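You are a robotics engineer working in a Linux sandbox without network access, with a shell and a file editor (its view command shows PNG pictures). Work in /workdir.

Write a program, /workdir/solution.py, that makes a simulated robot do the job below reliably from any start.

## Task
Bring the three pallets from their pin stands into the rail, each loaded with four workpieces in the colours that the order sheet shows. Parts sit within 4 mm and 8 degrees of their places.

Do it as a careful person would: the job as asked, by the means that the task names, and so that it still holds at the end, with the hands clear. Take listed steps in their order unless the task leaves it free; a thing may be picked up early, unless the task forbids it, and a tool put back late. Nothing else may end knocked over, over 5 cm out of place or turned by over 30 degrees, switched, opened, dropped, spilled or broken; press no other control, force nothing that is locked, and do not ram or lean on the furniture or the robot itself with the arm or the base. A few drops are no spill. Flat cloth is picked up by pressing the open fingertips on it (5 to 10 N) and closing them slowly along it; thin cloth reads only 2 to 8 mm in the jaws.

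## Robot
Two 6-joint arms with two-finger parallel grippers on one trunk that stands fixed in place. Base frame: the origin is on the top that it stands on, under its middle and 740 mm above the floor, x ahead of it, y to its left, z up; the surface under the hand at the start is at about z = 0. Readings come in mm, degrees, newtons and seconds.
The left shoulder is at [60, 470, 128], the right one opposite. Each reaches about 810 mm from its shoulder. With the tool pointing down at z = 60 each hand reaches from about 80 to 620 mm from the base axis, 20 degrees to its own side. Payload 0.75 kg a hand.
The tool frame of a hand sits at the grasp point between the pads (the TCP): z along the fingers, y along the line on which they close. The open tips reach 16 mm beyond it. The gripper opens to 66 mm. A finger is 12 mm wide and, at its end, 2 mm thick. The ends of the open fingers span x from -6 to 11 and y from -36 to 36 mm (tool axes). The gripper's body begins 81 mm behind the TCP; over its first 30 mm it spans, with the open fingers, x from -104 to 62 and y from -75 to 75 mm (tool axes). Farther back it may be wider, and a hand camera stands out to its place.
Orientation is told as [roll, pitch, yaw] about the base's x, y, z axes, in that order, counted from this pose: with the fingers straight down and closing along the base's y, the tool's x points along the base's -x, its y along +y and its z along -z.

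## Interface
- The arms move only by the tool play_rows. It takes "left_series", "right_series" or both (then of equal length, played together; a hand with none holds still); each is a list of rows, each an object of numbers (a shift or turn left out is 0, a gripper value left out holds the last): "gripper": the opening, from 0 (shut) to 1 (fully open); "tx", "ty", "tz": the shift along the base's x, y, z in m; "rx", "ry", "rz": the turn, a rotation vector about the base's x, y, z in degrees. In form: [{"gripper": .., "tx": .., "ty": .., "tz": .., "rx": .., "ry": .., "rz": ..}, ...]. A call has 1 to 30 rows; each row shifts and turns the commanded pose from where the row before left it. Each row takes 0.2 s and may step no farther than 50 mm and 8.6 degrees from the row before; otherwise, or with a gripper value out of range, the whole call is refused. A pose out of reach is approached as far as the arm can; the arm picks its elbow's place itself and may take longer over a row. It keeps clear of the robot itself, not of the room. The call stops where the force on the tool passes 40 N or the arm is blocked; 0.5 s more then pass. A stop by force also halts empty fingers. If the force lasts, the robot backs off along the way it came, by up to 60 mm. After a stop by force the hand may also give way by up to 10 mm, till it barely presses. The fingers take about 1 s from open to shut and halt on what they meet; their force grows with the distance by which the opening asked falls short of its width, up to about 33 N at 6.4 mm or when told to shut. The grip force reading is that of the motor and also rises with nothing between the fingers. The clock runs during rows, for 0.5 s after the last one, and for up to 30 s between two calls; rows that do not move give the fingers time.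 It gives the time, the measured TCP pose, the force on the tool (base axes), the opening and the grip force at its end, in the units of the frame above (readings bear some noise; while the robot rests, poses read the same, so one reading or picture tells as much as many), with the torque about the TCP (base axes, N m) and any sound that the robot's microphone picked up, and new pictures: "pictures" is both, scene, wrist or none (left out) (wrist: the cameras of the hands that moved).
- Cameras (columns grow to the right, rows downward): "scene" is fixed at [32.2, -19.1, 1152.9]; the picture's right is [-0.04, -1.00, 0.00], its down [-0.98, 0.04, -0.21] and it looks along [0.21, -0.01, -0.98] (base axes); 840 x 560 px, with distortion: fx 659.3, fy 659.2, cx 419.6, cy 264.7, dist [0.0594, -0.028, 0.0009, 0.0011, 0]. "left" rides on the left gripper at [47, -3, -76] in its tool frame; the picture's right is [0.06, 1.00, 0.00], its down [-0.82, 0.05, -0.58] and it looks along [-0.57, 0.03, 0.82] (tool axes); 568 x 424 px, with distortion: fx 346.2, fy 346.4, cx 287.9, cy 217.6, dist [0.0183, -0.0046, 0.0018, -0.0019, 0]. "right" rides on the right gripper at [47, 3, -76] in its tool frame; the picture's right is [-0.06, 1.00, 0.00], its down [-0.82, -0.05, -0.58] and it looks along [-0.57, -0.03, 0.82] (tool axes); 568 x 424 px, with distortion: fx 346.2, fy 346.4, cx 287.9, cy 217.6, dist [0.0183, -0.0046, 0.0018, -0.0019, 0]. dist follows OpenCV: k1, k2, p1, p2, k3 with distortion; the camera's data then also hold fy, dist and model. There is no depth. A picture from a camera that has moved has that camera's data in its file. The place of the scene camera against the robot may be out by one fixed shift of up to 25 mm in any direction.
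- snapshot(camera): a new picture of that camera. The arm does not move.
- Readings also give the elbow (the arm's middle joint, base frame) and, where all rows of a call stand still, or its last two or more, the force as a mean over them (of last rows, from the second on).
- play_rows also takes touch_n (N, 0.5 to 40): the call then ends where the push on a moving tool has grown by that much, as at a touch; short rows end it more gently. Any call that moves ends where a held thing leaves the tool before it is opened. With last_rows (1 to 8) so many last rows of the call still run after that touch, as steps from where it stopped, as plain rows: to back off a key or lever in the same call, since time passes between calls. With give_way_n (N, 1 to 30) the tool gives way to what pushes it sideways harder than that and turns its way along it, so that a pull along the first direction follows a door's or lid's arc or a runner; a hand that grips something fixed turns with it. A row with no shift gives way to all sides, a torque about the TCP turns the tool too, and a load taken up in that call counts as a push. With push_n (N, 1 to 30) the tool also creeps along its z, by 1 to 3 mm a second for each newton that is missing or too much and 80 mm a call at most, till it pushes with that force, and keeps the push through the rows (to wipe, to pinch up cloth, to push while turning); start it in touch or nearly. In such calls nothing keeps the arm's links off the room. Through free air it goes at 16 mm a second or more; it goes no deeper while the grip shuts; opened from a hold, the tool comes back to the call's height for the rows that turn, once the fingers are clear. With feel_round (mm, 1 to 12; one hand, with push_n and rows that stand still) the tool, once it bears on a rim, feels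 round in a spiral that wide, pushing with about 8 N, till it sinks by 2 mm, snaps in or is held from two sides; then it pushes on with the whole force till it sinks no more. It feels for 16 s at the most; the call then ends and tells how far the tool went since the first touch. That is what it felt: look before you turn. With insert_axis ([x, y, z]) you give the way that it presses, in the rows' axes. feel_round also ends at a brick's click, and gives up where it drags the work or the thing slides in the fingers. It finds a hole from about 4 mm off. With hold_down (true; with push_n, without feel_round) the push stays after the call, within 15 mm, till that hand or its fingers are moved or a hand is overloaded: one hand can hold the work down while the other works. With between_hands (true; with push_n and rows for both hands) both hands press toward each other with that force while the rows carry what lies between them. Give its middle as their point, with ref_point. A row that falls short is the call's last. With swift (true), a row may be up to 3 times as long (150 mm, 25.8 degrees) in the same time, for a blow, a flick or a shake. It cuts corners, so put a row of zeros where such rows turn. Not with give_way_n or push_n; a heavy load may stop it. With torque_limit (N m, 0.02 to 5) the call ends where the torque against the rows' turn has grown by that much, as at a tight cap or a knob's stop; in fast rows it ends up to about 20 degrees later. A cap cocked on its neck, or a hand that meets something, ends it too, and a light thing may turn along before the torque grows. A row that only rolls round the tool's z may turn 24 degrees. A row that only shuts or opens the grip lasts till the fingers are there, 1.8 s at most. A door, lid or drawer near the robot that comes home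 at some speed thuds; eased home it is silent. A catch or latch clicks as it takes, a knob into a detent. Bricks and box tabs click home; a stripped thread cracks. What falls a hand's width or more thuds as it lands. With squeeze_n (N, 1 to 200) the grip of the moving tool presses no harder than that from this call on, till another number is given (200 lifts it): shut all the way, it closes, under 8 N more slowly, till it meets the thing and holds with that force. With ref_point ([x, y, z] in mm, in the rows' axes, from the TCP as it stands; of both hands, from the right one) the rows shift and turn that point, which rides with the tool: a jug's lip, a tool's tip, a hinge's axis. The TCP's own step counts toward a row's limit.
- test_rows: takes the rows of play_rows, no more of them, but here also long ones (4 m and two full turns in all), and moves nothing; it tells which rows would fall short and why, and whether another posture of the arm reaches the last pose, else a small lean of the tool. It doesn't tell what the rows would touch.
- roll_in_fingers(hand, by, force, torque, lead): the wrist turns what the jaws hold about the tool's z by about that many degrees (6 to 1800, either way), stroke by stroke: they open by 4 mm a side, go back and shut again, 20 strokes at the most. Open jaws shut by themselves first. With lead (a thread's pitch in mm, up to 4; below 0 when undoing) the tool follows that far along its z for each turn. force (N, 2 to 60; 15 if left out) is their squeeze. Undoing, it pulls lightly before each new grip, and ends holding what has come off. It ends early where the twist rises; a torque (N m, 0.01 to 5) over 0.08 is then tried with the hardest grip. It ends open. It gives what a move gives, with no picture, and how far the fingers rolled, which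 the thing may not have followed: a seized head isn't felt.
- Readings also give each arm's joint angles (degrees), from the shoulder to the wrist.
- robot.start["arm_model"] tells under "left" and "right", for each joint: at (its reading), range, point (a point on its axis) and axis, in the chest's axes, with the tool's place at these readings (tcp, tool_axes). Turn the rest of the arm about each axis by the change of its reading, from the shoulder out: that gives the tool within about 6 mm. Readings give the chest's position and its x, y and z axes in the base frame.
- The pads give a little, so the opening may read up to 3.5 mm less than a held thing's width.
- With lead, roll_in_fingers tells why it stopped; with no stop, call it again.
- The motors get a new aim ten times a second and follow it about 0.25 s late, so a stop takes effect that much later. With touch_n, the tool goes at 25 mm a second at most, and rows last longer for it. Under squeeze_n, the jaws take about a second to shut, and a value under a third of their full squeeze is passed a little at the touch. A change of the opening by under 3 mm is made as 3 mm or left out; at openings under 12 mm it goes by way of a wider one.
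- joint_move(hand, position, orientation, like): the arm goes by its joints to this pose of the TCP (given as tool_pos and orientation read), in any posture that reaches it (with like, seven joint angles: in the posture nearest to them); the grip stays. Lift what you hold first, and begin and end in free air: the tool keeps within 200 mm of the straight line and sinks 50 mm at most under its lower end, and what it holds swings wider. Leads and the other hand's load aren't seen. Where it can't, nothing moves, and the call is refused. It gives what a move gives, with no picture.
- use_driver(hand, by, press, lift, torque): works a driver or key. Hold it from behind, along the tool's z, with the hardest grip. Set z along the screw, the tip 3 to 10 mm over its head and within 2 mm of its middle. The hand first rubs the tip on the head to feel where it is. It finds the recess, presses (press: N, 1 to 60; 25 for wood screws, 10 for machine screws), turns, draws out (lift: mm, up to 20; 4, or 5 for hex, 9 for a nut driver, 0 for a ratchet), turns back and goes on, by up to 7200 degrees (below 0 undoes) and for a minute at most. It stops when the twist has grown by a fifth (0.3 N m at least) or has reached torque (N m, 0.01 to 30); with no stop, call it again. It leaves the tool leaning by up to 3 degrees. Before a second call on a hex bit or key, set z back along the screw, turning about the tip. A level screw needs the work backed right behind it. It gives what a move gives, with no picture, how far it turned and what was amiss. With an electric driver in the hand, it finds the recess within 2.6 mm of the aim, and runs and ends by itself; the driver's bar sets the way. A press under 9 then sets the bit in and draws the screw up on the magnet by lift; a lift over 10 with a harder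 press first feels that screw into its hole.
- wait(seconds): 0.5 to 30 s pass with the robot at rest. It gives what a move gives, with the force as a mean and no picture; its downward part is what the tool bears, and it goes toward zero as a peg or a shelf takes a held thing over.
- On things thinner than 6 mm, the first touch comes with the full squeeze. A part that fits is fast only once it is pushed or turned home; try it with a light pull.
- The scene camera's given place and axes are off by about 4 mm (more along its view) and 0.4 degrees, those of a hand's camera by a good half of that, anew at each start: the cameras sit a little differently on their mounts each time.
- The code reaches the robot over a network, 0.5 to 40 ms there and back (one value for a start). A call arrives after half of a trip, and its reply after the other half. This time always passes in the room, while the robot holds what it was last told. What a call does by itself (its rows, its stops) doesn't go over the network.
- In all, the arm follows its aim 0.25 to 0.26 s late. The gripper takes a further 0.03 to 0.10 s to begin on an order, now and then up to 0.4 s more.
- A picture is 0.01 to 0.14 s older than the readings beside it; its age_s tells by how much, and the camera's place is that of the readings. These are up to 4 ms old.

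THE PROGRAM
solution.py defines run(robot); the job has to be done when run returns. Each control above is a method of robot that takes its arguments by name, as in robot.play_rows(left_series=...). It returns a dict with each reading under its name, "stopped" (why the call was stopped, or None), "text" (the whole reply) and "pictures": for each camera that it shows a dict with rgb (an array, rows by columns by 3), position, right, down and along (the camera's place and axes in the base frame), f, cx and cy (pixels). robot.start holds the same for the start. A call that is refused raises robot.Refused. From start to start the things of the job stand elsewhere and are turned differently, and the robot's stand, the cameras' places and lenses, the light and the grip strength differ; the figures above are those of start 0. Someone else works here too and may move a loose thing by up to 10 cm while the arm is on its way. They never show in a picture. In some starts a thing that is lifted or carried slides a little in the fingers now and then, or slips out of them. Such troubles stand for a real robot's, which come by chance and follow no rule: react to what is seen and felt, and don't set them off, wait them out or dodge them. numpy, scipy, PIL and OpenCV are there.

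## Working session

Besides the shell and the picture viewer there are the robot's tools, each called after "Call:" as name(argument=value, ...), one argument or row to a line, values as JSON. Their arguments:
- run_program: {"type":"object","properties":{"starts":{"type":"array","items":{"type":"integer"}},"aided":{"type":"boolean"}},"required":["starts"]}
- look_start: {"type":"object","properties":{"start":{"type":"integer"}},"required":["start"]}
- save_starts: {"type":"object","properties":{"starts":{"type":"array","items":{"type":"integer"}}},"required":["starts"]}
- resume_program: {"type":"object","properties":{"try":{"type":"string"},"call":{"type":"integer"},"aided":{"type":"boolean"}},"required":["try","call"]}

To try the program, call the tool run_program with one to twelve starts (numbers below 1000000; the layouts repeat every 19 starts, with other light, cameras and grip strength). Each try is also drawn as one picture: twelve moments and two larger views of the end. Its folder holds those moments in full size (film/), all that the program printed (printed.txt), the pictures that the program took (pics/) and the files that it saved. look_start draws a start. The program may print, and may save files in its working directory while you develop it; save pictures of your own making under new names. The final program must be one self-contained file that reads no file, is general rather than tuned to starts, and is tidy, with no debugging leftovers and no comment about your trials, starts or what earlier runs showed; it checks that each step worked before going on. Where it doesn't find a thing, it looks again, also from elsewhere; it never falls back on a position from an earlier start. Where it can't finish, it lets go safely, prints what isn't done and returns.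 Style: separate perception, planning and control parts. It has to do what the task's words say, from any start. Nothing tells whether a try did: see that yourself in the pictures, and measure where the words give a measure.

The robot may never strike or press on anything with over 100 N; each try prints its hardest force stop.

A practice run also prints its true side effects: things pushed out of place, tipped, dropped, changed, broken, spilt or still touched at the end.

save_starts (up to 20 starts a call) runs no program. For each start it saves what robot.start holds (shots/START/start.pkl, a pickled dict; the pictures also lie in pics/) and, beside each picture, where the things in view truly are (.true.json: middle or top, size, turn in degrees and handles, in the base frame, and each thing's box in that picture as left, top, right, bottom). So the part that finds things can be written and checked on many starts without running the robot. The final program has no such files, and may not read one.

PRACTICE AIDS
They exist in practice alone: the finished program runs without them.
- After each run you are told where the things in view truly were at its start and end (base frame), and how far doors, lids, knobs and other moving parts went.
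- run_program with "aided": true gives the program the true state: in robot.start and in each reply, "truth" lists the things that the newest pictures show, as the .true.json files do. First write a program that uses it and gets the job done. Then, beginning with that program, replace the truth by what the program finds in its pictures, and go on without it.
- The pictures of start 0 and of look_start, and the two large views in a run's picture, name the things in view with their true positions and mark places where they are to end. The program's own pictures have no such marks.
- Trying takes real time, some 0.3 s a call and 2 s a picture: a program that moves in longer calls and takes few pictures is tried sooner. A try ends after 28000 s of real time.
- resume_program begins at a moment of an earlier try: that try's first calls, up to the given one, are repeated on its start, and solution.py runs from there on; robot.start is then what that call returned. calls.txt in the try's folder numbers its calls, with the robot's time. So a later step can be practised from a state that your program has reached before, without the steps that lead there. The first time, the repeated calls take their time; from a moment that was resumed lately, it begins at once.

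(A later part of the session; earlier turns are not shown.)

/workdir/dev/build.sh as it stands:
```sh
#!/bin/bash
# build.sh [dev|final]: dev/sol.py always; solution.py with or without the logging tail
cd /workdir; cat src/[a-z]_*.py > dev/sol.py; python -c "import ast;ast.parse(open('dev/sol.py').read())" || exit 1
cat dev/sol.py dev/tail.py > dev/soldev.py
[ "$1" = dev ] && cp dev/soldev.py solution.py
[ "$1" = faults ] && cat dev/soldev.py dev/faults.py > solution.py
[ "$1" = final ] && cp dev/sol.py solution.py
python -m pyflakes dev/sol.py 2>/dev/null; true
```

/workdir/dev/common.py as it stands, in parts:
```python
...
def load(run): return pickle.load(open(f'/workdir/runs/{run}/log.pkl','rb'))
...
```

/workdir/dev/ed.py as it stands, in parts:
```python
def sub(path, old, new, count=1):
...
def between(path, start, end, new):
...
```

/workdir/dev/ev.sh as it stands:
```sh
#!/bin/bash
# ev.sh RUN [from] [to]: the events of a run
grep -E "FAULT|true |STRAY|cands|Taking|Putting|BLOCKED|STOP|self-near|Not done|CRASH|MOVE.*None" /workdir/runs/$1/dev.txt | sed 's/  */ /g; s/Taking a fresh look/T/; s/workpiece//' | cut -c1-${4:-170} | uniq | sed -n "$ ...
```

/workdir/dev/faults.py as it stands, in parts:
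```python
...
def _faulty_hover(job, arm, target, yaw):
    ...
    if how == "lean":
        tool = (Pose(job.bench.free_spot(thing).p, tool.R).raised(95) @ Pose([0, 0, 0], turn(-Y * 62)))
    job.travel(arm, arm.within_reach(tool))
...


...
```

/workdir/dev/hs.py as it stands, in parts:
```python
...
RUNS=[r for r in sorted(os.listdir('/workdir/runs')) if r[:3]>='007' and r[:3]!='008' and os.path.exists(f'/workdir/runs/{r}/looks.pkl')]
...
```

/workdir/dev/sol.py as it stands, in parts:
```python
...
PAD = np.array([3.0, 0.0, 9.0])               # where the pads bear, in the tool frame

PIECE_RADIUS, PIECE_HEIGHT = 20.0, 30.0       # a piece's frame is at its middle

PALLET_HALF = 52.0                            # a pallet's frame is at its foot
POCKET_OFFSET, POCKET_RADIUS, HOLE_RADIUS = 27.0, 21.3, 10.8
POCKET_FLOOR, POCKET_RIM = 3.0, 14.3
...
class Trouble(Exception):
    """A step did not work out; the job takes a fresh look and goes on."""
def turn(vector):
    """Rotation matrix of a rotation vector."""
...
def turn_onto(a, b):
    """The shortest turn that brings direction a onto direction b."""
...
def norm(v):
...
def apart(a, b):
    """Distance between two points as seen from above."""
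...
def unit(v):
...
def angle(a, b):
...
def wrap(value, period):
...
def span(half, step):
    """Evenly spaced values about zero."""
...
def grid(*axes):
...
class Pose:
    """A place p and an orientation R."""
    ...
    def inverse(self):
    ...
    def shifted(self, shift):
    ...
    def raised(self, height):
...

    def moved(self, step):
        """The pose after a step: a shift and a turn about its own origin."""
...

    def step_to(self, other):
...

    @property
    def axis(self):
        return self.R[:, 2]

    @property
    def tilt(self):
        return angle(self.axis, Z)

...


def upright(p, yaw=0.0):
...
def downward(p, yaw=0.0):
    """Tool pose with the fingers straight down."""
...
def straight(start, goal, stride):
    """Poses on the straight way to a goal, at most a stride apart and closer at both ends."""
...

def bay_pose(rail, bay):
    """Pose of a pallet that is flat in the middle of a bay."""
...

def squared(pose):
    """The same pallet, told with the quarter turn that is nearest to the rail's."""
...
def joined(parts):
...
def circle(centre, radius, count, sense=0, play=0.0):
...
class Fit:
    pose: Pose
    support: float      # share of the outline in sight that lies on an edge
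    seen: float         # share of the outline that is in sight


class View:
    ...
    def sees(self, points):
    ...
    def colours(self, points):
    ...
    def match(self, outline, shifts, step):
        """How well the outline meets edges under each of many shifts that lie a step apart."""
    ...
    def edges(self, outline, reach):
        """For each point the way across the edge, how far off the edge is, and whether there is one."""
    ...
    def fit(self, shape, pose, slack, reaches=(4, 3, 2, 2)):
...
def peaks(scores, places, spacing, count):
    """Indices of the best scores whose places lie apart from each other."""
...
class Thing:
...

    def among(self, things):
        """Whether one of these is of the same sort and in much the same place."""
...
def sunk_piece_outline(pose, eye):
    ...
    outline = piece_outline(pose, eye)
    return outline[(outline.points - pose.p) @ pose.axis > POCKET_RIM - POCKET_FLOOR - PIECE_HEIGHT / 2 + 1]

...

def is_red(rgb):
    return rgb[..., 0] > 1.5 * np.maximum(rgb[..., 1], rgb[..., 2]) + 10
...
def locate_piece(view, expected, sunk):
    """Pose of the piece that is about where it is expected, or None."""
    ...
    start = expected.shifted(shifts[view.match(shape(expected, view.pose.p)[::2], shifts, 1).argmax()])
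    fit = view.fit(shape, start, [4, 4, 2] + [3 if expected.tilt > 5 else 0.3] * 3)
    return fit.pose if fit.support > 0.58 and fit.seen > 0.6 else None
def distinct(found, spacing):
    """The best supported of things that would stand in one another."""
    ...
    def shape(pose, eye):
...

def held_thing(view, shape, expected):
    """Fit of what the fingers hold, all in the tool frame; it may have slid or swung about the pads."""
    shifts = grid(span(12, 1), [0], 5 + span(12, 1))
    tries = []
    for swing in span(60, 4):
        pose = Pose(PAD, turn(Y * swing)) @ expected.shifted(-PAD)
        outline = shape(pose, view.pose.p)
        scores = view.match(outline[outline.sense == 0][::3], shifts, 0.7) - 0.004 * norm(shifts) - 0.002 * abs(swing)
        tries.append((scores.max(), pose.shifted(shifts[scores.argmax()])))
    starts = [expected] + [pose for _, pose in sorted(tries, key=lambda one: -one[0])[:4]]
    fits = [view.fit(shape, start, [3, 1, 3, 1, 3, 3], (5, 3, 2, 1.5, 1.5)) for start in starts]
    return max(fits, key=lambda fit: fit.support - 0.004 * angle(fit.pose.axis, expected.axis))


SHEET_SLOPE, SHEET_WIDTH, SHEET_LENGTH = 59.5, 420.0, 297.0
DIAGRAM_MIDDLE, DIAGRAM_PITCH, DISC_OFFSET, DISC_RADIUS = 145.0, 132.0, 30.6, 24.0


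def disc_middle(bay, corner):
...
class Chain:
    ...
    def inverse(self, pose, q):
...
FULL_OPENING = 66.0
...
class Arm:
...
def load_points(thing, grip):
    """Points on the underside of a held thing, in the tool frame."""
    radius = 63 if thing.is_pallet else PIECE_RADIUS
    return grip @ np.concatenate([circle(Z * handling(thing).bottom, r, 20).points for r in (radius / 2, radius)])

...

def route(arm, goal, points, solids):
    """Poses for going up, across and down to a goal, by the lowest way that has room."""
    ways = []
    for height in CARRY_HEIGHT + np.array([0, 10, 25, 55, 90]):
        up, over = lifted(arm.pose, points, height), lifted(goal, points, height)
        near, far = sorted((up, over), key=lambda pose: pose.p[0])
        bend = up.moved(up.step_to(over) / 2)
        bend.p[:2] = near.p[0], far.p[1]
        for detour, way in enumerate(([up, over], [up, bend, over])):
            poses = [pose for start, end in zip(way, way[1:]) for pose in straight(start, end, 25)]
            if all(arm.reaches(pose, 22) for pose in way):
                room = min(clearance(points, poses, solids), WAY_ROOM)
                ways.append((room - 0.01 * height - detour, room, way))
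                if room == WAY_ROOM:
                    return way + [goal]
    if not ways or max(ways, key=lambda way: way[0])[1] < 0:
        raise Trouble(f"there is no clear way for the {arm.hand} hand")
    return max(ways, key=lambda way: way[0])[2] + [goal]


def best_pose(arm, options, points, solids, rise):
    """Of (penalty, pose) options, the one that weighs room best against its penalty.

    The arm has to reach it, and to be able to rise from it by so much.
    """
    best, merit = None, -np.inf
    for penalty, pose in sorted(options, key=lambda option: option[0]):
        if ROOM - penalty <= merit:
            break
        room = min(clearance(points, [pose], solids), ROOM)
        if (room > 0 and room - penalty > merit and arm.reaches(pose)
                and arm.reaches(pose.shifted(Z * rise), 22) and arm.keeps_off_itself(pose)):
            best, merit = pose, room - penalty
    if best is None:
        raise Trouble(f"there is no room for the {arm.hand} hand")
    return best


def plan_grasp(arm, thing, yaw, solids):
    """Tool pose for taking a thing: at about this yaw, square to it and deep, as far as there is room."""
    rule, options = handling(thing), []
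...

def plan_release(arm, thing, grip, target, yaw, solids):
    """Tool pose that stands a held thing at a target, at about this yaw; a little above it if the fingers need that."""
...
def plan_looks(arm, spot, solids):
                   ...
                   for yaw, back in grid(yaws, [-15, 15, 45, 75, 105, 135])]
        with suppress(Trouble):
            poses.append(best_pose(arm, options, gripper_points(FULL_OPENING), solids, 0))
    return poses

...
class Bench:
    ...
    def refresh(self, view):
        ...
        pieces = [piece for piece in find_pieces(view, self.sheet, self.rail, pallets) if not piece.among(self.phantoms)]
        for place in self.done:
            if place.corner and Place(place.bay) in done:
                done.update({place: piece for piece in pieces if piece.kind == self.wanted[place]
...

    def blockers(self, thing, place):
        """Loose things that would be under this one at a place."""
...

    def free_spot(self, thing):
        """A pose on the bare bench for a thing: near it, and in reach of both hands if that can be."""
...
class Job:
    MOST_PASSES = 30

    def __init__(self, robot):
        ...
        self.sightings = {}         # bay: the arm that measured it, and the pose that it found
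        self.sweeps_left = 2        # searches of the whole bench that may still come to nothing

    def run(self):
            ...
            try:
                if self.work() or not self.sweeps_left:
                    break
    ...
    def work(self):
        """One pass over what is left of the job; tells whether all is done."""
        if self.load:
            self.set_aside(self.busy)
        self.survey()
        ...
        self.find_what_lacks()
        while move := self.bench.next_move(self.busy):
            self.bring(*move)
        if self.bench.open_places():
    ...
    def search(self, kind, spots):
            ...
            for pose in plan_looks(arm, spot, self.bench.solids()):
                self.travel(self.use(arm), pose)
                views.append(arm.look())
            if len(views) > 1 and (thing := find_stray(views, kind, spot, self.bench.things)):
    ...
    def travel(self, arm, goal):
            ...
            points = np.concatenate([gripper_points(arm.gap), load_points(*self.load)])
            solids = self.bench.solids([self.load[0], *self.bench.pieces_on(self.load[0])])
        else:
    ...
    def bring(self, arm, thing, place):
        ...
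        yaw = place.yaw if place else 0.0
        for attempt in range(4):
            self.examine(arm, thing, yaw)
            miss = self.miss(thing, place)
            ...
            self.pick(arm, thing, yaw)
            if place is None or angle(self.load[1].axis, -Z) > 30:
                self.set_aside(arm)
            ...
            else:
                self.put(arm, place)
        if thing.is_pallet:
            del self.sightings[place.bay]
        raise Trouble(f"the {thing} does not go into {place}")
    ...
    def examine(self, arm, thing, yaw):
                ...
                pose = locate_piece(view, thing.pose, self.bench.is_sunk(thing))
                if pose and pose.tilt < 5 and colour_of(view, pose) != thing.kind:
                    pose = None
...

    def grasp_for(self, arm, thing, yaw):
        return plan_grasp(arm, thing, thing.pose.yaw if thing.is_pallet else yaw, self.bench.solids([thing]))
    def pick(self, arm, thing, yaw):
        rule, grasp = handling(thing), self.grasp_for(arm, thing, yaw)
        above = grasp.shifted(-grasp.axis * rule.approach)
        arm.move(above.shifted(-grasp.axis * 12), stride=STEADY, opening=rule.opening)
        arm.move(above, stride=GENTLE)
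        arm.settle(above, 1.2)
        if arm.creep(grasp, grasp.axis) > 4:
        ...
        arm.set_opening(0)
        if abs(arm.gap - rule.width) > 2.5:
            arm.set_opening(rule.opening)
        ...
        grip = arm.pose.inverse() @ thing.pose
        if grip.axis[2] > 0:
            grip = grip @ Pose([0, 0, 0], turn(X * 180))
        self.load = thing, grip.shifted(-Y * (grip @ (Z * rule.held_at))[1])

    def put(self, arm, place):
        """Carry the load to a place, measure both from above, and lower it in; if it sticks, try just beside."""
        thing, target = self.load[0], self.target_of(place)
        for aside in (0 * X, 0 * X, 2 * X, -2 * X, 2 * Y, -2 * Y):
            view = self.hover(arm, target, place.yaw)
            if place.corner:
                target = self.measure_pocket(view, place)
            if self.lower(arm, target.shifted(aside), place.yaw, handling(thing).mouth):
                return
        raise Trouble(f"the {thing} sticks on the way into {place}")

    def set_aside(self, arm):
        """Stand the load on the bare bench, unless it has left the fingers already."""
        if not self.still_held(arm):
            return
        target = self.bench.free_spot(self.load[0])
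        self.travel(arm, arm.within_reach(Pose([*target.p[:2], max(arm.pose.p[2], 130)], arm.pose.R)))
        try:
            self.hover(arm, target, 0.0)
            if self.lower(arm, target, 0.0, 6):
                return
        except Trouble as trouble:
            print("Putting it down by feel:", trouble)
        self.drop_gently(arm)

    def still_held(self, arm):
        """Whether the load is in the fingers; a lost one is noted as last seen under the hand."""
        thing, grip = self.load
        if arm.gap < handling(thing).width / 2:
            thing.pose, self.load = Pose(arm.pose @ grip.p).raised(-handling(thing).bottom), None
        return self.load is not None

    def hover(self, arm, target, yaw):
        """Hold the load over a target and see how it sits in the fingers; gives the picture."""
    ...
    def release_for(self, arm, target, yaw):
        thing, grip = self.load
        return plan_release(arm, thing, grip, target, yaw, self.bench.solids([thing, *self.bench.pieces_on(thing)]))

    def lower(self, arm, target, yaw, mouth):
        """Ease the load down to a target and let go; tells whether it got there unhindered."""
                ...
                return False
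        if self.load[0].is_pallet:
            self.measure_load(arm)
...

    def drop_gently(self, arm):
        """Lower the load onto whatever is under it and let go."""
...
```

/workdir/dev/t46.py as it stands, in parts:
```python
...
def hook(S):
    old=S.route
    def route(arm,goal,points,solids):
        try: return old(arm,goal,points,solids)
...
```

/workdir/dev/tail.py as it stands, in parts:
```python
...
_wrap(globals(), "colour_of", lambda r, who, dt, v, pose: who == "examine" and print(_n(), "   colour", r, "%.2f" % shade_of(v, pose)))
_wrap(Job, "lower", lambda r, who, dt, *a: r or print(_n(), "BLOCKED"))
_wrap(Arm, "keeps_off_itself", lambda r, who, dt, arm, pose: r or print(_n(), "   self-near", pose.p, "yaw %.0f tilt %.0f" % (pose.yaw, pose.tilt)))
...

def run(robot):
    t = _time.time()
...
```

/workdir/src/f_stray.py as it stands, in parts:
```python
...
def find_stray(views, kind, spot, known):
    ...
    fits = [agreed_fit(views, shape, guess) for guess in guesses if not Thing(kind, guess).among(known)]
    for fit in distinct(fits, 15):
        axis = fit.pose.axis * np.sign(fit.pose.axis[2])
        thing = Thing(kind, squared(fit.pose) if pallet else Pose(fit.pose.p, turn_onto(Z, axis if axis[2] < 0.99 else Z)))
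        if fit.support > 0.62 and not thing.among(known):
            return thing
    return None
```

```bash
cd /workdir; rm -rf tmp/src_010; cp -r src tmp/src_010; cd dev; cat > e1.py <<'EOF'
from ed import *
# geometry
sub(A,"""PIECE_RADIUS, PIECE_HEIGHT = 20.0, 30.0       # a piece's frame is at its middle
""","""PIECE_RADIUS, PIECE_HEIGHT = 20.0, 30.0       # a piece's frame is at its middle
GROOVE_HEIGHT = 8.7                           # the groove round it marks its top
""")
sub(A,"""    def moved(self, step):""","""    def flipped(self):
        return Pose(self.p, self.R * [1, -1, -1])

    def moved(self, step):""")
sub(A,"""    @property
    def yaw(self):""","""    @property
    def slant(self):
        \"\"\"The tilt, whichever end is up.\"\"\"
        return min(self.tilt, 180 - self.tilt)

    @property
    def yaw(self):""")
# things
sub(D,"""    pose: Pose

    def __str__""","""    pose: Pose
    sure: bool = True   # whether it is known which end is its top

    def __str__""")
sub(D,"""    def among(self, things):""","""    @property
    def is_toppled(self):
        return not self.is_pallet and self.pose.tilt > 5

    def among(self, things):""")
sub(D,"(outline.points - pose.p) @ pose.axis > POCKET_RIM","(outline.points - pose.p)[:, 2] > POCKET_RIM")
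sub(D,"[3 if expected.tilt > 5 else 0.3]","[3 if expected.slant > 5 else 0.3]")
sub(D,"""def is_red(rgb):""","""def groove_contrast(view, pose):
    \"\"\"How far a fine line round a piece, where its groove should be, stands out from the flank on both sides.\"\"\"
    toward = unit((pose.inverse() @ view.pose.p) * [1, 1, 0])
    arc = np.array([turn(Z * by) @ toward * PIECE_RADIUS for by in span(40, 2)])
    points = pose @ (arc + np.outer(GROOVE_HEIGHT + span(3, 0.25), Z)[:, None])
    bands = np.log(view.colours(points) + 10)
    below, middle, above = bands[:-12], bands[6:-6], bands[12:]
    lines = middle - np.clip(middle, np.minimum(below, above), np.maximum(below, above))
    return np.median(norm(lines) * view.sees(points[6:-6]), 1).max()


def is_red(rgb):""")
between(D,"def held_thing","SHEET_SLOPE",'''def held_thing(view, shape, expected):
    """Fit of what the fingers hold, all in the tool frame; it may have slid or, less likely, swung about the pads."""
    def merit(fit):
        on_edges = fit.support * fit.seen * len(shape(fit.pose, view.pose.p))
        return on_edges * (1 - 0.007 * angle(fit.pose.axis, expected.axis))

    shifts = grid(span(12, 1), [0], 5 + span(12, 1))
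    tries = {}
    for swing in span(40, 4):
        pose = Pose(PAD, turn(Y * swing)) @ expected.shifted(-PAD)
        outline = shape(pose, view.pose.p)
        scores = view.match(outline[outline.sense == 0][::3], shifts, 0.7) - 0.004 * norm(shifts) - 0.003 * abs(swing)
        tries[swing] = scores.max(), pose.shifted(shifts[scores.argmax()])
    starts = [expected, tries.pop(0)[1]] + [pose for _, pose in sorted(tries.values(), key=lambda one: -one[0])[:4]]
    return max((view.fit(shape, start, [3, 1, 3, 1, 3, 3], (5, 3, 2, 1.5, 1.5)) for start in starts), key=merit)


''')
F='src/f_stray.py'
between(F,"    for fit in distinct(fits, 15):",None,'''    for fit in distinct(fits, 15):
        if pallet:
            thing, plausible = Thing(kind, squared(fit.pose)), fit.support > 0.45
        else:
            pose = fit.pose if fit.pose.tilt < 90 else fit.pose.flipped()
            thing = Thing(kind, pose if pose.tilt > 8 else Pose(pose.p), sure=False)
            plausible = fit.support > 0.62 and pose.p[2] - resting_height(pose) > -5
        if plausible and not thing.among(known):
            return thing
    return None


''')
sub(A,"""def bay_pose(""",'''def resting_height(pose):
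    """How high the middle of a piece is over its lowest point."""
    slant = np.radians(pose.slant)
    return PIECE_HEIGHT / 2 * np.cos(slant) + PIECE_RADIUS * np.sin(slant)


def bay_pose(''')
# planning
sub(M,'''    """Points on the underside of a held thing, in the tool frame."""
    radius = 63 if thing.is_pallet else PIECE_RADIUS
    return grip @ np.concatenate([circle(Z * handling(thing).bottom, r, 20).points for r in (radius / 2, radius)])''',
'''    """Points on a held pallet's underside, or on both ends of a held piece, in the tool frame."""
    radius, end = 63 if thing.is_pallet else PIECE_RADIUS, Z * handling(thing).bottom
    return grip @ joined([circle(end, radius, 20), circle(end, radius / 2, 20), circle(-end, radius, 20)]).points''')
between(M,"def route(","def plan_release",'''def route(arm, goal, points, solids):
    """Poses for going up, across and down to a goal, by the lowest way that has room."""
    ways = []
    for height in CARRY_HEIGHT + np.array([0, 10, 25, 55, 90]):
        up, over = lifted(arm.pose, points, height), lifted(goal, points, height)
        near, far = sorted((up, over), key=lambda pose: pose.p[0])
        halfway = up.moved(up.step_to(over) / 2)
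        corner = Pose([near.p[0], far.p[1], halfway.p[2]], halfway.R)
        least = min(0, clearance(points, [up], solids) - 1)
        for detour, way in enumerate(([up, over], [up, corner, over], [up, halfway.shifted(90 * X), over])):
            poses = [pose for start, end in zip(way, way[1:]) for pose in straight(start, end, 25)]
            if all(arm.reaches(pose, 22) for pose in way):
                room = clearance(points, poses, solids)
                if room >= WAY_ROOM:
                    return way + [goal]
                if room >= least:
                    ways.append((room - 0.01 * height - detour, way))
    if not ways:
        raise Trouble(f"there is no clear way for the {arm.hand} hand")
    return max(ways, key=lambda one: one[0])[1] + [goal]


def best_pose(arm, options, points, solids, rise, least=0.0):
    """Of (penalty, pose) options, the one that weighs room best against its penalty.

    It has to leave the least room, and the arm has to reach it and to be able to rise from it by so much.
    """
    best, merit = None, -np.inf
    for penalty, pose in sorted(options, key=lambda option: option[0]):
        if ROOM - penalty <= merit:
            break
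        room = min(clearance(points, [pose], solids), ROOM)
        if (room > least and room - penalty > merit and arm.reaches(pose)
                and arm.reaches(pose.shifted(Z * rise), 22) and arm.keeps_off_itself(pose)):
            best, merit = pose, room - penalty
    if best is None:
        raise Trouble(f"there is no room for the {arm.hand} hand")
    return best


def plan_grasp(arm, thing, yaw, solids):
    """Tool pose for taking a thing: at about this yaw, deep and from its top, as far as there is room.

    A toppled piece whose flanks cannot be got at is taken across its edges.
    """
    rule, options = handling(thing), []
    top = thing.pose.axis if thing.pose.slant > 5 else Z * np.sign(thing.pose.axis[2])
    for up in (end for end in (top, -top) if end[2] > -0.3):
        for roll, lean, higher in grid(yaw + np.arange(-180, 180, 15), span(88, 8), [0, 7 if thing.is_pallet else 3]):
            R = turn_onto(Z, up) @ downward(Z, roll).R @ turn(Y * lean)
            pose = Pose(thing.pose.p + up * (rule.held_at + higher) - R @ PAD, R)
            if abs(pose.yaw) < 85 and pose.tilt > 130:
                options.append((0.04 * abs(pose.yaw - yaw) + 0.2 * angle(-pose.axis, top) + 0.1 * pose.slant + higher, pose))
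    points = np.concatenate([gripper_points(rule.opening), gripper_points(FULL_OPENING) + rule.viewpoint])
    rise = max(rule.approach + 12, CARRY_HEIGHT + 10 - thing.pose.p[2] - rule.bottom)
    if thing.is_toppled:
        with suppress(Trouble):
            return best_pose(arm, options, points, solids, rise, least=2.5)
        options += [(higher, downward(thing.pose.p + Z * higher, roll) @ Pose(-PAD))
                    for roll, higher in grid(span(75, 15), [0, 2, 4])]
    return best_pose(arm, options, points, solids, rise)


def plan_side_look(arm, piece, solids):
    """Tool pose from which the camera has a free view of a piece's flank, as square on as can be."""
    middle = np.array([-5.0, 0, 55])
    sight = arm.calibration.mount.p - middle
    options = []
    for yaw, lean in grid(span(75, 15), span(48, 8)):
        R = downward(Z, yaw).R @ turn(Y * lean)
        options.append((0.02 * abs(yaw) + 0.03 * abs(lean) + 0.2 * abs(angle(R @ sight, piece.pose.axis) - 90),
                        Pose(piece.pose.p - R @ middle, R)))
    ray = middle + np.outer(np.arange(24, 100, 6), unit(sight))
    return best_pose(arm, options, np.concatenate([gripper_points(FULL_OPENING), ray]), solids, 40)


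def plan_set_down(arm, thing, grip, spots, solids):
    """Tool pose that lays a held thing on one of these (penalty, point) spots, as near to upright as it will lie."""
    options = []
    for yaw, swing in grid(span(75, 15), np.arange(0, 57, 8)):
        held = downward(0 * Z, yaw) @ grip
        held = held.moved(np.r_[0, 0, 0, unit(np.cross(held.axis, Z)) * min(swing, held.tilt)])
        if abs(wrap(held.tilt, 90)) < 20:
            height = 0 if thing.is_pallet else resting_height(held)
            options += [(penalty + 0.02 * abs(yaw) + 0.03 * swing + 0.15 * held.tilt,
                         Pose(point + Z * height, held.R) @ grip.inverse()) for penalty, point in spots]
    return best_pose(arm, options, gripper_points(handling(thing).opening), solids, CARRY_HEIGHT + 10)


def settled(piece_pose):
    """How a piece comes to lie on the bench when it is let go in this pose."""
    axis = unit(piece_pose.axis * (Z if piece_pose.slant < 53 else X + Y))
    pose = Pose(piece_pose.p, turn_onto(piece_pose.axis, axis) @ piece_pose.R)
    return pose.raised(resting_height(pose))


''')
sub(M,"""        for place in self.done:
            if place.corner""","""        if self.things:
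            for piece in pieces:
                piece.sure = any(old.sure and not old.is_toppled and old.kind == piece.kind
                                 and apart(old.pose.p, piece.pose.p) < 8 for old in self.things)
        for place in self.done:
            if place.corner""")
sub(M,"""    def blockers(self, thing, place):""","""    def solids_round(self, thing):
        \"\"\"All but a thing and what it carries.\"\"\"
        return self.solids([thing, *self.pieces_on(thing)])

    def blockers(self, thing, place):""")
between(M,"    def free_spot(",None,'''    def free_spots(self, thing):
        """(penalty, point) for some spots on the bare bench: roomy, near a thing and best in reach of both hands."""
        points, room = self.bare
        need = 75 if thing.is_pallet else 42
        room = np.min([room + 12] + [solid.distance(points + Z * 10) for solid in self.solids([thing])[1:]], 0)
        usable = (room > need) & (points[:, 0] > 110) & (points[:, 0] < 520)
        if not usable.any():
            raise Trouble("there is no free spot on the bench")
        points, room = points[usable], room[usable]
        distances = np.array([apart(points, arm.shoulder) for arm in self.arms])
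        penalties = (0.01 * apart(points, thing.pose.p) + 0.05 * np.maximum(need + 40 - room, 0) + 100 * (distances.min(0) < 200)
                     + (1 if thing.is_toppled else 10) * np.sum(distances > self.REACH - 40, 0))
        return [(penalties[i], points[i]) for i in peaks(1000 - penalties, points, 50, 8)]


''')
# job
sub(P,"    MOST_PASSES = 30\n","    MOST_PASSES = 40\n")
sub(P,"""        self.sweeps_left = 2 ""","""        self.moves_left = 80
        self.sweeps_left = 2 """)
sub(P,"if self.work() or not self.sweeps_left:","if self.work() or not (self.moves_left and self.sweeps_left):")
sub(P,"""        while move := self.bench.next_move(self.busy):
            self.bring(*move)""","""        while self.moves_left and (move := self.bench.next_move(self.busy)):
            self.moves_left -= 1
            self.bring(*move)""")
sub(P,"""            if self.load:
                self.drop_gently(self.busy)""","""            if self.still_held(self.busy):
                self.let_down(self.busy)""")
sub(P,"""        if self.load:
            self.set_aside(self.busy)""","""        if self.still_held(self.busy):
            self.set_aside(self.busy)""")
sub(P,"""                self.travel(self.use(arm), pose)
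                views.append(arm.look())""","""                with suppress(Trouble):
                    self.travel(self.use(arm), pose)
                    views.append(arm.look())""")
sub(P,"solids = self.bench.solids([self.load[0], *self.bench.pieces_on(self.load[0])])","solids = self.bench.solids_round(self.load[0])")
sub(P,"self.bench.solids([thing, *self.bench.pieces_on(thing)])","self.bench.solids_round(thing)")
sub(P,"""        for attempt in range(4):
            self.examine""","""        if not thing.sure:
            self.examine(arm, thing, yaw)
            self.find_top(arm, thing)
        for attempt in range(4):
            self.examine""")
sub(P,"if place is None or angle(self.load[1].axis, -Z) > 30:","if place is None or thing.is_toppled or self.load[1].tilt < 150:")
sub(P,"""            else:
                self.put(arm, place)
        if thing.is_pallet:""","""            elif not self.put(arm, place):
                break
        if thing.is_pallet:""")
sub(P,"if pose and pose.tilt < 5 and","if pose and pose.slant < 5 and")
sub(P,"""    def grasp_for(""",'''    def find_top(self, arm, piece):
        """Tell by its groove which way up a piece is that may have tumbled."""
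        self.travel(arm, plan_side_look(arm, piece, self.bench.solids([piece])))
        view, sunk = arm.look(), self.bench.is_sunk(piece)
        pose = locate_piece(view, piece.pose, sunk) or piece.pose
        if groove_contrast(view, pose) < (PLAIN_GROOVE if sunk else groove_contrast(view, pose.flipped())):
            piece.pose = piece.pose.flipped()
        piece.sure = True

    def grasp_for(''')
sub(D,"def groove_contrast","PLAIN_GROOVE = 0.02\n\n\ndef groove_contrast")
sub(P,"""        above = grasp.shifted(-grasp.axis * rule.approach)
""","""        above = grasp.shifted(-grasp.axis * rule.approach)
        if norm(arm.pose.step_to(grasp)[3:]) > 20:
            self.travel(arm, grasp @ Pose(rule.viewpoint))
""")
sub(P,"if abs(arm.gap - rule.width) > 2.5:","if abs(arm.gap - rule.width) > (13 if thing.is_toppled else 2.5):")
sub(P,"""        if grip.axis[2] > 0:
            grip = grip @ Pose([0, 0, 0], turn(X * 180))
""","")
between(P,"    def put(self","    def hover(",'''    def put(self, arm, place):
        """Carry the load to a place, measure both from above and lower it in; tells whether that worked."""
        target, taken = self.target_of(place), self.load[1]
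        for _ in range(3):
            view = self.hover(arm, target, place.yaw)
            if place.corner:
                if angle(self.load[1].axis, taken.axis) > 6:
                    break
                target = self.measure_pocket(view, place)
            if self.lower(arm, target, place.yaw):
                return True
        return False

    def set_aside(self, arm):
        """Lay the load on the bare bench, turned toward upright."""
        thing, grip = self.load
        tool = plan_set_down(arm, thing, grip, self.bench.free_spots(thing), self.bench.solids_round(thing))
        self.travel(arm, tool.shifted(Z * 45))
        arm.move(tool.shifted(Z * 20), stride=STEADY)
        arm.move(tool.shifted(Z * 10), stride=GENTLE, free=False)
        self.let_down(arm)

    def still_held(self, arm):
        """Whether there is a load in the fingers; a lost one is noted as last seen under the hand."""
        if self.load and arm.gap < handling(self.load[0]).width / 2:
            (thing, grip), self.load = self.load, None
            thing.pose = Pose(arm.pose @ grip.p).raised(-handling(thing).bottom)
            thing.sure = thing.is_pallet
        return self.load is not None

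''')
between(P,"    def lower(","        if self.load[0].is_pallet:",'''    def lower(self, arm, target, yaw):
        """Ease the load down to a target and let go; tells whether it got there unhindered."""
        tool, mouth = self.release_for(arm, target, yaw), handling(self.load[0]).mouth
        arm.move(tool.raised(arm.pose.p[2]), tool.shifted(Z * (mouth + 17)), stride=STEADY)
        for height in (10, 4.5):
            arm.move(tool.shifted(Z * (mouth + height)), stride=GENTLE)
        arm.settle(tool.shifted(Z * (mouth + 4)), 0.7)
        for height in np.linspace(mouth, 0.5, round(mouth / 5.5) + 1)[1:]:
            if arm.creep(tool.shifted(Z * height), -Z) > 3.2:
                return False
''')
between(P,"    def drop_gently(","def run(",'''    def let_down(self, arm):
        """Lower the load onto whatever is under it and let go."""
        thing, grip = self.load
        while (arm.pose @ load_points(thing, grip))[:, 2].min() > 1:
            if arm.creep(arm.pose.shifted(-Z * 5), -Z) > 3:
                break
        thing.sure = not thing.is_toppled and thing.sure
        arm.set_opening(handling(thing).opening)
        thing.pose, self.load = squared(arm.pose @ grip) if thing.is_pallet else settled(arm.pose @ grip), None


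''')
T='dev/tail.py'
sub(T,"""_wrap(Job, "lower",""","""_wrap(globals(), "groove_contrast", lambda r, who, dt, v, pose: print(_n(), "  GROOVE %.3f" % r, pose.p, "tilt %.0f view %.0f" % (pose.tilt, angle(v.pose.p - pose.p, pose.axis))))
_wrap(globals(), "plan_set_down", lambda r, who, dt, arm, thing, grip, *a: print(_n(), "  SETDOWN", thing, "was %.0f" % thing.pose.tilt, (r @ grip).p, "tilt %.0f tool yaw %.0f slant %.0f cpu %.1f" % ((r @ grip).tilt, r.yaw, r.slant, dt)))
_wrap(globals(), "plan_grasp", lambda r, who, dt, arm, thing, *a: thing.is_toppled and print(_n(), "  GRASP", thing, "tilt %.0f" % thing.pose.tilt, "tool yaw %.0f slant %.0f lean %.0f skew %.0f cpu %.1f" % (r.yaw, r.slant, angle(-r.axis, thing.pose.axis), 90 - angle(r.R[:, 1], thing.pose.axis), dt)))
_wrap(Job, "lower",""")
sub('dev/ev.sh','FAULT|','FAULT|GROOVE|SETDOWN|GRASP|')
sub('dev/faults.py','job.bench.free_spot(thing).p','job.bench.free_spots(thing)[0][1]')
EOF
python e1.py && ./build.sh dev; cat > t48.py <<'EOF'
from hs import *
from t41 import nominal,sw
n=0
for d in held(RUNS):
    f=held_thing(d['view'],piece_outline,nominal); n+=1
    if abs(sw(f))>4 or d['swing']>5 or norm(f.pose.p-d['p'])>3 or f.support<.6: print(d['run'][2:],d['i'],d['kind'],d['p'],'log %.0f'%d['swing'],'true',d['true'],'tool %.0f'%d['tool_tilt'],'|',f.pose.p.round(1),'%.0f s%.2f'%(sw(f),f.support))
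EOF
python t48.py | sed 's/  */ /g'
```

```text
9_start13 99 red [ 2.80 0.10 13.50] log 0 true None tool 2 | [ 1.80 -0.30 17.60] 1 s0.86
9_start13 333 black [ 2.60 -0.10 13.30] log 5 true None tool 1 | [ 2.60 0.10 13.20] 5 s0.69
9_start13 336 black [ 2.10 -0.10 15.30] log 6 true None tool 4 | [ 2.10 -0.00 15.20] 6 s0.84
9_start2 272 red [ 1.50 0.00 16.10] log 8 true None tool 9 | [ 1.40 -0.10 16.40] -7 s0.95
9_start8 378 silver [ 0.20 0.30 18.50] log 16 true None tool 16 | [ 3.80 -0.80 14.90] -6 s0.66
0_start0 172 black [-7.60 0.00 10.50] log 20 true 56 tool 0 | [ 4.00 -1.80 17.90] -1 s0.31
0_start0 175 black [-2.50 -0.50 13.20] log 60 true 55 tool 0 | [-2.00 0.00 11.40] -14 s0.37
0_start0 388 silver [-3.20 -0.20 22.50] log 16 true 173 tool 1 | [ 1.00 -0.20 18.50] -6 s0.85
0_start0 429 black [-3.30 0.10 20.50] log 20 true 0 tool 0 | [ 3.30 0.30 18.00] -1 s0.82
0_start0 440 black [-2.20 0.50 21.10] log 24 true 21 tool 20 | [ 4.30 0.10 16.80] 1 s0.79
0_start0 470 black [ 4.00 0.30 15.70] log 19 true 5 tool 15 | [ 4.80 0.20 15.50] 12 s0.88
0_start13 324 black [ 2.10 0.20 16.70] log 9 true 9 tool 1 | [ 2.10 0.30 16.70] 9 s0.95
0_start13 335 black [ 2.10 0.30 16.60] log 11 true 2 tool 9 | [ 2.20 0.30 16.60] 11 s0.86
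0_start13 467 black [-1.80 0.00 7.20] log 21 true 1 tool 2 | [ 2.10 0.10 15.90] -1 s0.62
0_start13 476 black [ 4.30 0.30 10.00] log 29 true 26 tool 21 | [ 2.10 -0.20 15.20] 7 s0.85
0_start13 479 black [ 1.90 -0.10 15.60] log 7 true 35 tool 29 | [ 1.90 -0.10 15.50] 7 s0.91
0_start4 232 black [ 3.00 0.40 16.20] log 8 true 180 tool 7 | [ 3.60 0.30 15.70] 5 s0.88
0_start4 576 silver [ 1.00 0.20 11.70] log 21 true 1 tool 1 | [ 3.50 0.10 15.30] 1 s0.68
0_start4 607 silver [ 0.60 -0.20 18.10] log 17 true 15 tool 3 | [ 1.90 -0.10 17.90] -9 s0.75
0_start4 617 silver [-0.80 0.30 19.40] log 17 true 6 tool 17 | [-0.10 0.70 19.30] -13 s0.80
0_start4 630 silver [-1.60 0.50 20.10] log 18 true 7 tool 18 | [ 0.30 0.40 18.90] -13 s0.89
0_start4 642 silver [-1.30 0.30 20.30] log 18 true 7 tool 18 | [ 1.80 -0.10 17.80] -9 s0.79
0_start4 752 silver [-1.40 0.90 17.20] log 19 true 1 tool 1 | [ 2.80 0.10 16.80] -1 s0.73
```

```bash
cd /workdir/dev; cat > fliptest.py <<'EOF'


# ------------------------------ development only: turn pieces over on purpose
_ft, _bring, _N = Job.find_top, Job.bring, Counter()


def _true_tilt(piece):
    T = sorted([t for t in LOG[-1][2].get("truth", []) if "workpiece" in t["name"]], key=lambda t: apart(np.array(t["centre"]), piece.pose.p))
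    return T[0]["tilt"] if T else -1


def _find_top(job, arm, piece):
    _ft(job, arm, piece)
    true, sunk = _true_tilt(piece), job.bench.is_sunk(piece)
    state = "lying" if piece.pose.slant > 45 else "down" if true > 90 else "up"
    print(_n(), "FAULT read", piece.kind, state, "sunk" if sunk else "", "true", true, "told %.0f" % piece.pose.tilt)
    if state != "lying" and (piece.pose.tilt > 90) != (true > 90):
        print("FAULT WRONG")
        piece.pose = piece.pose.flipped()
    _N[piece.kind, state, sunk] += 1
    if not sunk and _N[piece.kind, state, sunk] == 1 and (state != "down" or piece.kind != "silver"):
        piece.pose = piece.pose.flipped()
        print("FAULT inverted")


def _bring2(job, arm, thing, place):
    if not thing.is_pallet and not hasattr(thing, "n"):
        thing.n = 0
        thing.sure = thing.sure and _N["first"] > 7
        _N["first"] += 1
    _bring(job, arm, thing, place)
    if not thing.is_pallet and place in job.bench.done and not thing.n and _N["sunk"] < 9:
        _N["sunk"] += 1
        thing.n, thing.sure = 1, False
        del job.bench.done[place]


Job.find_top, Job.bring = _find_top, _bring2
EOF
./build.sh dev; timeout 500 python mock.py "[0,8,13,17]" && cat soldev.py fliptest.py > ../solution.py
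```

```text
0 ['All three pallets are in the rail, loaded as the sheet shows.', 'real 19 cpu 20 calls 330 looks 61'] 16 [328 t549]    
8 ['All three pallets are in the rail, loaded as the sheet shows.', 'real 23 cpu 43 calls 334 looks 61'] 16 [332 t561]    
13 ['All three pallets are in the rail, loaded as the sheet shows.', 'real 22 cpu 65 calls 334 looks 61'] 16 [332 t555]    
17 ['All three pallets are in the rail, loaded as the sheet shows.', 'real 23 cpu 87 calls 334 looks 61'] 16 [332 t567]    
```

Call:
run_program(
  starts=[19,30],
  aided=true,
)

```text
start 19: the program ran to its end; ended at 981 s after 637 calls; force stops 0; side effects: none; picture: runs/011_start19/film.png
truly, at the start (base frame, mm): practice pallet middle [410.0, 235.0, 82.0], turned -90.0 degrees; practice pallet middle [410.0, 75.0, 82.0], turned -90.0 degrees; practice pallet middle [410.0, -85.0, 82.0], turned -90.0 degrees; tall red workpiece middle [329.0, 421.0, 19.0], turned 79.0 degrees; tall silver workpiece middle [274.0, 504.0, 19.0], turned 79.0 degrees; tall red workpiece middle [315.0, 353.0, 19.0], turned 79.0 degrees; tall black workpiece middle [246.0, 366.0, 19.0], turned 79.0 degrees; tall silver workpiece middle [343.0, 490.0, 19.0], turned 79.0 degrees; tall black workpiece middle [411.0, -295.0, 19.0], turned 73.0 degrees; tall black workpiece middle [260.0, 435.0, 19.0], turned 79.0 degrees; tall silver workpiece middle [364.0, -208.0, 19.0], turned 73.0 degrees; tall black workpiece middle [390.0, -362.0, 19.0], turned 73.0 degrees; tall red workpiece middle [323.0, -342.0, 19.0], turned 73.0 degrees; tall silver workpiece middle [431.0, -228.0, 19.0], turned 73.0 degrees; tall red workpiece middle [344.0, -275.0, 19.0], turned 73.0 degrees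; green supply tray middle [377.0, -285.0, 7.0], turned -107.0 degrees
truly, at the end (base frame, mm): practice pallet middle [261.0, 198.0, 31.0], turned -90.0 degrees; practice pallet middle [260.0, 74.0, 31.0], turned -90.0 degrees; practice pallet middle [260.0, -48.0, 31.0], turned -90.0 degrees; tall red workpiece middle [235.0, 225.0, 21.0], turned 78.0 degrees; tall silver workpiece middle [463.0, 561.0, 15.0], turned 112.0 degrees; tall red workpiece middle [289.0, 223.0, 21.0], turned 79.0 degrees; tall black workpiece middle [246.0, 366.0, 19.0], turned 79.0 degrees; tall silver workpiece middle [341.0, 491.0, 19.0], turned 78.0 degrees; tall black workpiece middle [411.0, -295.0, 19.0], turned 73.0 degrees; tall black workpiece middle [497.0, 397.0, 20.0], turned 89.0 degrees; tall silver workpiece middle [364.0, -208.0, 19.0], turned 73.0 degrees; tall black workpiece middle [390.0, -362.0, 19.0], turned 73.0 degrees; tall red workpiece middle [323.0, -342.0, 19.0], turned 73.0 degrees; tall silver workpiece middle [431.0, -228.0, 19.0], turned 73.0 degrees; tall red workpiece middle [344.0, -275.0, 19.0], turned 73.0 degrees; planet gear middle [285.0, -735.0, 9.0], turned -90.0 degrees
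resh look: the right hand fell short
Taking a fresh look: the right hand fell short
Taking a fresh look: the right hand fell short
Taking a fresh look: the left hand fell short
Taking a fresh look: there is no room for the left hand
Taking a fresh look: the left hand is held up
Taking a fresh look: the left hand is held up
Taking a fresh look: the left hand is held up
Taking a fresh look: the left hand is held up
Taking a fresh look: the left hand is held up
Taking a fresh look: the left hand is held up
Taking a fresh look: the left hand is held up
Taking a fresh look: the left hand is held up
Taking a fresh look: the left hand is held up
Taking a fresh look: the left hand is held up
Taking a fresh look: the left hand is held up
Taking a fresh look: the left hand is held up
Taking a fresh look: the left hand is held up
Taking a fresh look: the left hand is held up
Taking a fresh look: the left hand is held up
Taking a fresh look: the left hand is held up
Taking a fresh look: the left hand is held up
Taking a fresh look: the left hand fell short
Taking a fresh look: the left hand cannot follow that way
Taking a fresh look: the left hand cannot follow that way
Taking a fresh look: the left hand cannot follow that way
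Taking a fresh look: the left hand cannot follow that way
Taking a fresh look: the left hand cannot follow that way
Taking a fresh look: the left hand cannot follow that way
Taking a fresh look: the left hand cannot follow that way
Taking a fresh look: the left hand cannot follow that way
Taking a fresh look: the left hand cannot follow that way
Taking a fresh look: the left hand cannot follow that way
Taking a fresh look: the left hand cannot follow that way
Taking a fresh look: the left hand cannot follow that way
Could not draw back: the left hand cannot follow that way
Not done: red in the back left pocket of the left bay.
Not done: black in the back right pocket of the left bay.
Not done: silver in the front right pocket of the left bay.
Not done: black in the back left pocket of the middle bay.
Not done: silver in the back right pocket of the middle bay.
Not done: silver in the front left pocket of the middle bay.
Not done: black in the front right pocket of the middle bay.
Not done: silver in the back left pocket of the right bay.
Not done: red in the back right pocket of the right bay.
Not done: black in the front left pocket of the right bay.
Not done: red in the front right pocket of the right bay.
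real 1490 cpu 174 calls 638 looks 94

start 30: the program ran to its end; ended at 745 s after 317 calls; force stops 0; side effects: none; picture: runs/011_start30/film.png
truly, at the start (base frame, mm): practice pallet middle [410.0, 185.0, 82.0], turned -90.0 degrees; practice pallet middle [410.0, 25.0, 82.0], turned -90.0 degrees; practice pallet middle [410.0, -135.0, 82.0], turned -90.0 degrees; tall red workpiece middle [406.0, 402.0, 19.0], turned 109.0 degrees; tall silver workpiece middle [317.0, 445.0, 19.0], turned 109.0 degrees; tall red workpiece middle [429.0, 336.0, 19.0], turned 109.0 degrees; tall black workpiece middle [363.0, 313.0, 19.0], turned 109.0 degrees; tall silver workpiece middle [383.0, 468.0, 19.0], turned 109.0 degrees; tall black workpiece middle [314.0, -316.0, 19.0], turned 122.0 degrees; tall black workpiece middle [340.0, 379.0, 19.0], turned 109.0 degrees; tall silver workpiece middle [218.0, -294.0, 19.0], turned 122.0 degrees; tall black workpiece middle [351.0, -376.0, 19.0], turned 122.0 degrees; tall red workpiece middle [291.0, -413.0, 19.0], turned 122.0 degrees; tall silver workpiece middle [277.0, -257.0, 19.0], turned 122.0 degrees; tall red workpiece middle [255.0, -353.0, 19.0], turned 122.0 degrees; green supply tray middle [284.0, -335.0, 7.0], turned -58.0 degrees
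truly, at the end (base frame, mm): practice pallet middle [259.0, 148.0, 31.0], turned -90.0 degrees; practice pallet middle [260.0, 26.0, 31.0], turned -90.0 degrees; practice pallet middle [260.0, -98.0, 31.0], turned -90.0 degrees; tall red workpiece middle [406.0, 402.0, 19.0], turned 109.0 degrees; tall silver workpiece middle [317.0, 445.0, 19.0], turned 109.0 degrees; tall red workpiece middle [429.0, 336.0, 19.0], turned 109.0 degrees; tall black workpiece middle [363.0, 313.0, 19.0], turned 109.0 degrees; tall silver workpiece middle [383.0, 468.0, 19.0], turned 109.0 degrees; tall black workpiece middle [430.0, -261.0, 20.0], turned -88.0 degrees; tall black workpiece middle [340.0, 379.0, 19.0], turned 109.0 degrees; tall silver workpiece middle [218.0, -294.0, 19.0], turned 122.0 degrees; tall black workpiece middle [351.0, -376.0, 19.0], turned 122.0 degrees; tall red workpiece middle [177.0, 98.0, 15.0], turned 171.0 degrees; tall silver workpiece middle [277.0, -257.0, 19.0], turned 122.0 degrees; tall red workpiece middle [128.0, -68.0, 20.0], turned 14.0 degrees; blue supply tray middle [373.0, 390.0, 7.0], turned -71.0 degrees
way for the right hand
Taking a fresh look: there is no clear way for the right hand
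Taking a fresh look: there is no clear way for the right hand
Taking a fresh look: there is no clear way for the right hand
Taking a fresh look: there is no clear way for the right hand
Taking a fresh look: there is no clear way for the right hand
Taking a fresh look: there is no clear way for the right hand
Taking a fresh look: there is no clear way for the right hand
Taking a fresh look: there is no clear way for the right hand
Taking a fresh look: there is no clear way for the right hand
Taking a fresh look: there is no clear way for the right hand
Taking a fresh look: there is no clear way for the right hand
Taking a fresh look: there is no clear way for the right hand
Taking a fresh look: there is no clear way for the right hand
Taking a fresh look: there is no clear way for the right hand
Taking a fresh look: there is no clear way for the right hand
Taking a fresh look: there is no clear way for the right hand
Taking a fresh look: there is no clear way for the right hand
Taking a fresh look: there is no clear way for the right hand
Taking a fresh look: there is no clear way for the right hand
Taking a fresh look: there is no clear way for the right hand
Taking a fresh look: there is no clear way for the right hand
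Taking a fresh look: there is no clear way for the right hand
Taking a fresh look: there is no clear way for the right hand
Taking a fresh look: there is no clear way for the right hand
Taking a fresh look: there is no clear way for the right hand
Taking a fresh look: there is no clear way for the right hand
Taking a fresh look: there is no clear way for the right hand
Could not draw back: there is no clear way for the right hand
Not done: red in the back left pocket of the left bay.
Not done: black in the back right pocket of the left bay.
Not done: red in the front left pocket of the left bay.
Not done: silver in the front right pocket of the left bay.
Not done: black in the back left pocket of the middle bay.
Not done: silver in the back right pocket of the middle bay.
Not done: silver in the front left pocket of the middle bay.
Not done: black in the front right pocket of the middle bay.
Not done: silver in the back left pocket of the right bay.
Not done: red in the back right pocket of the right bay.
Not done: black in the front left pocket of the right bay.
Not done: red in the front right pocket of the right bay.
real 1223 cpu 117 calls 318 looks 70
```

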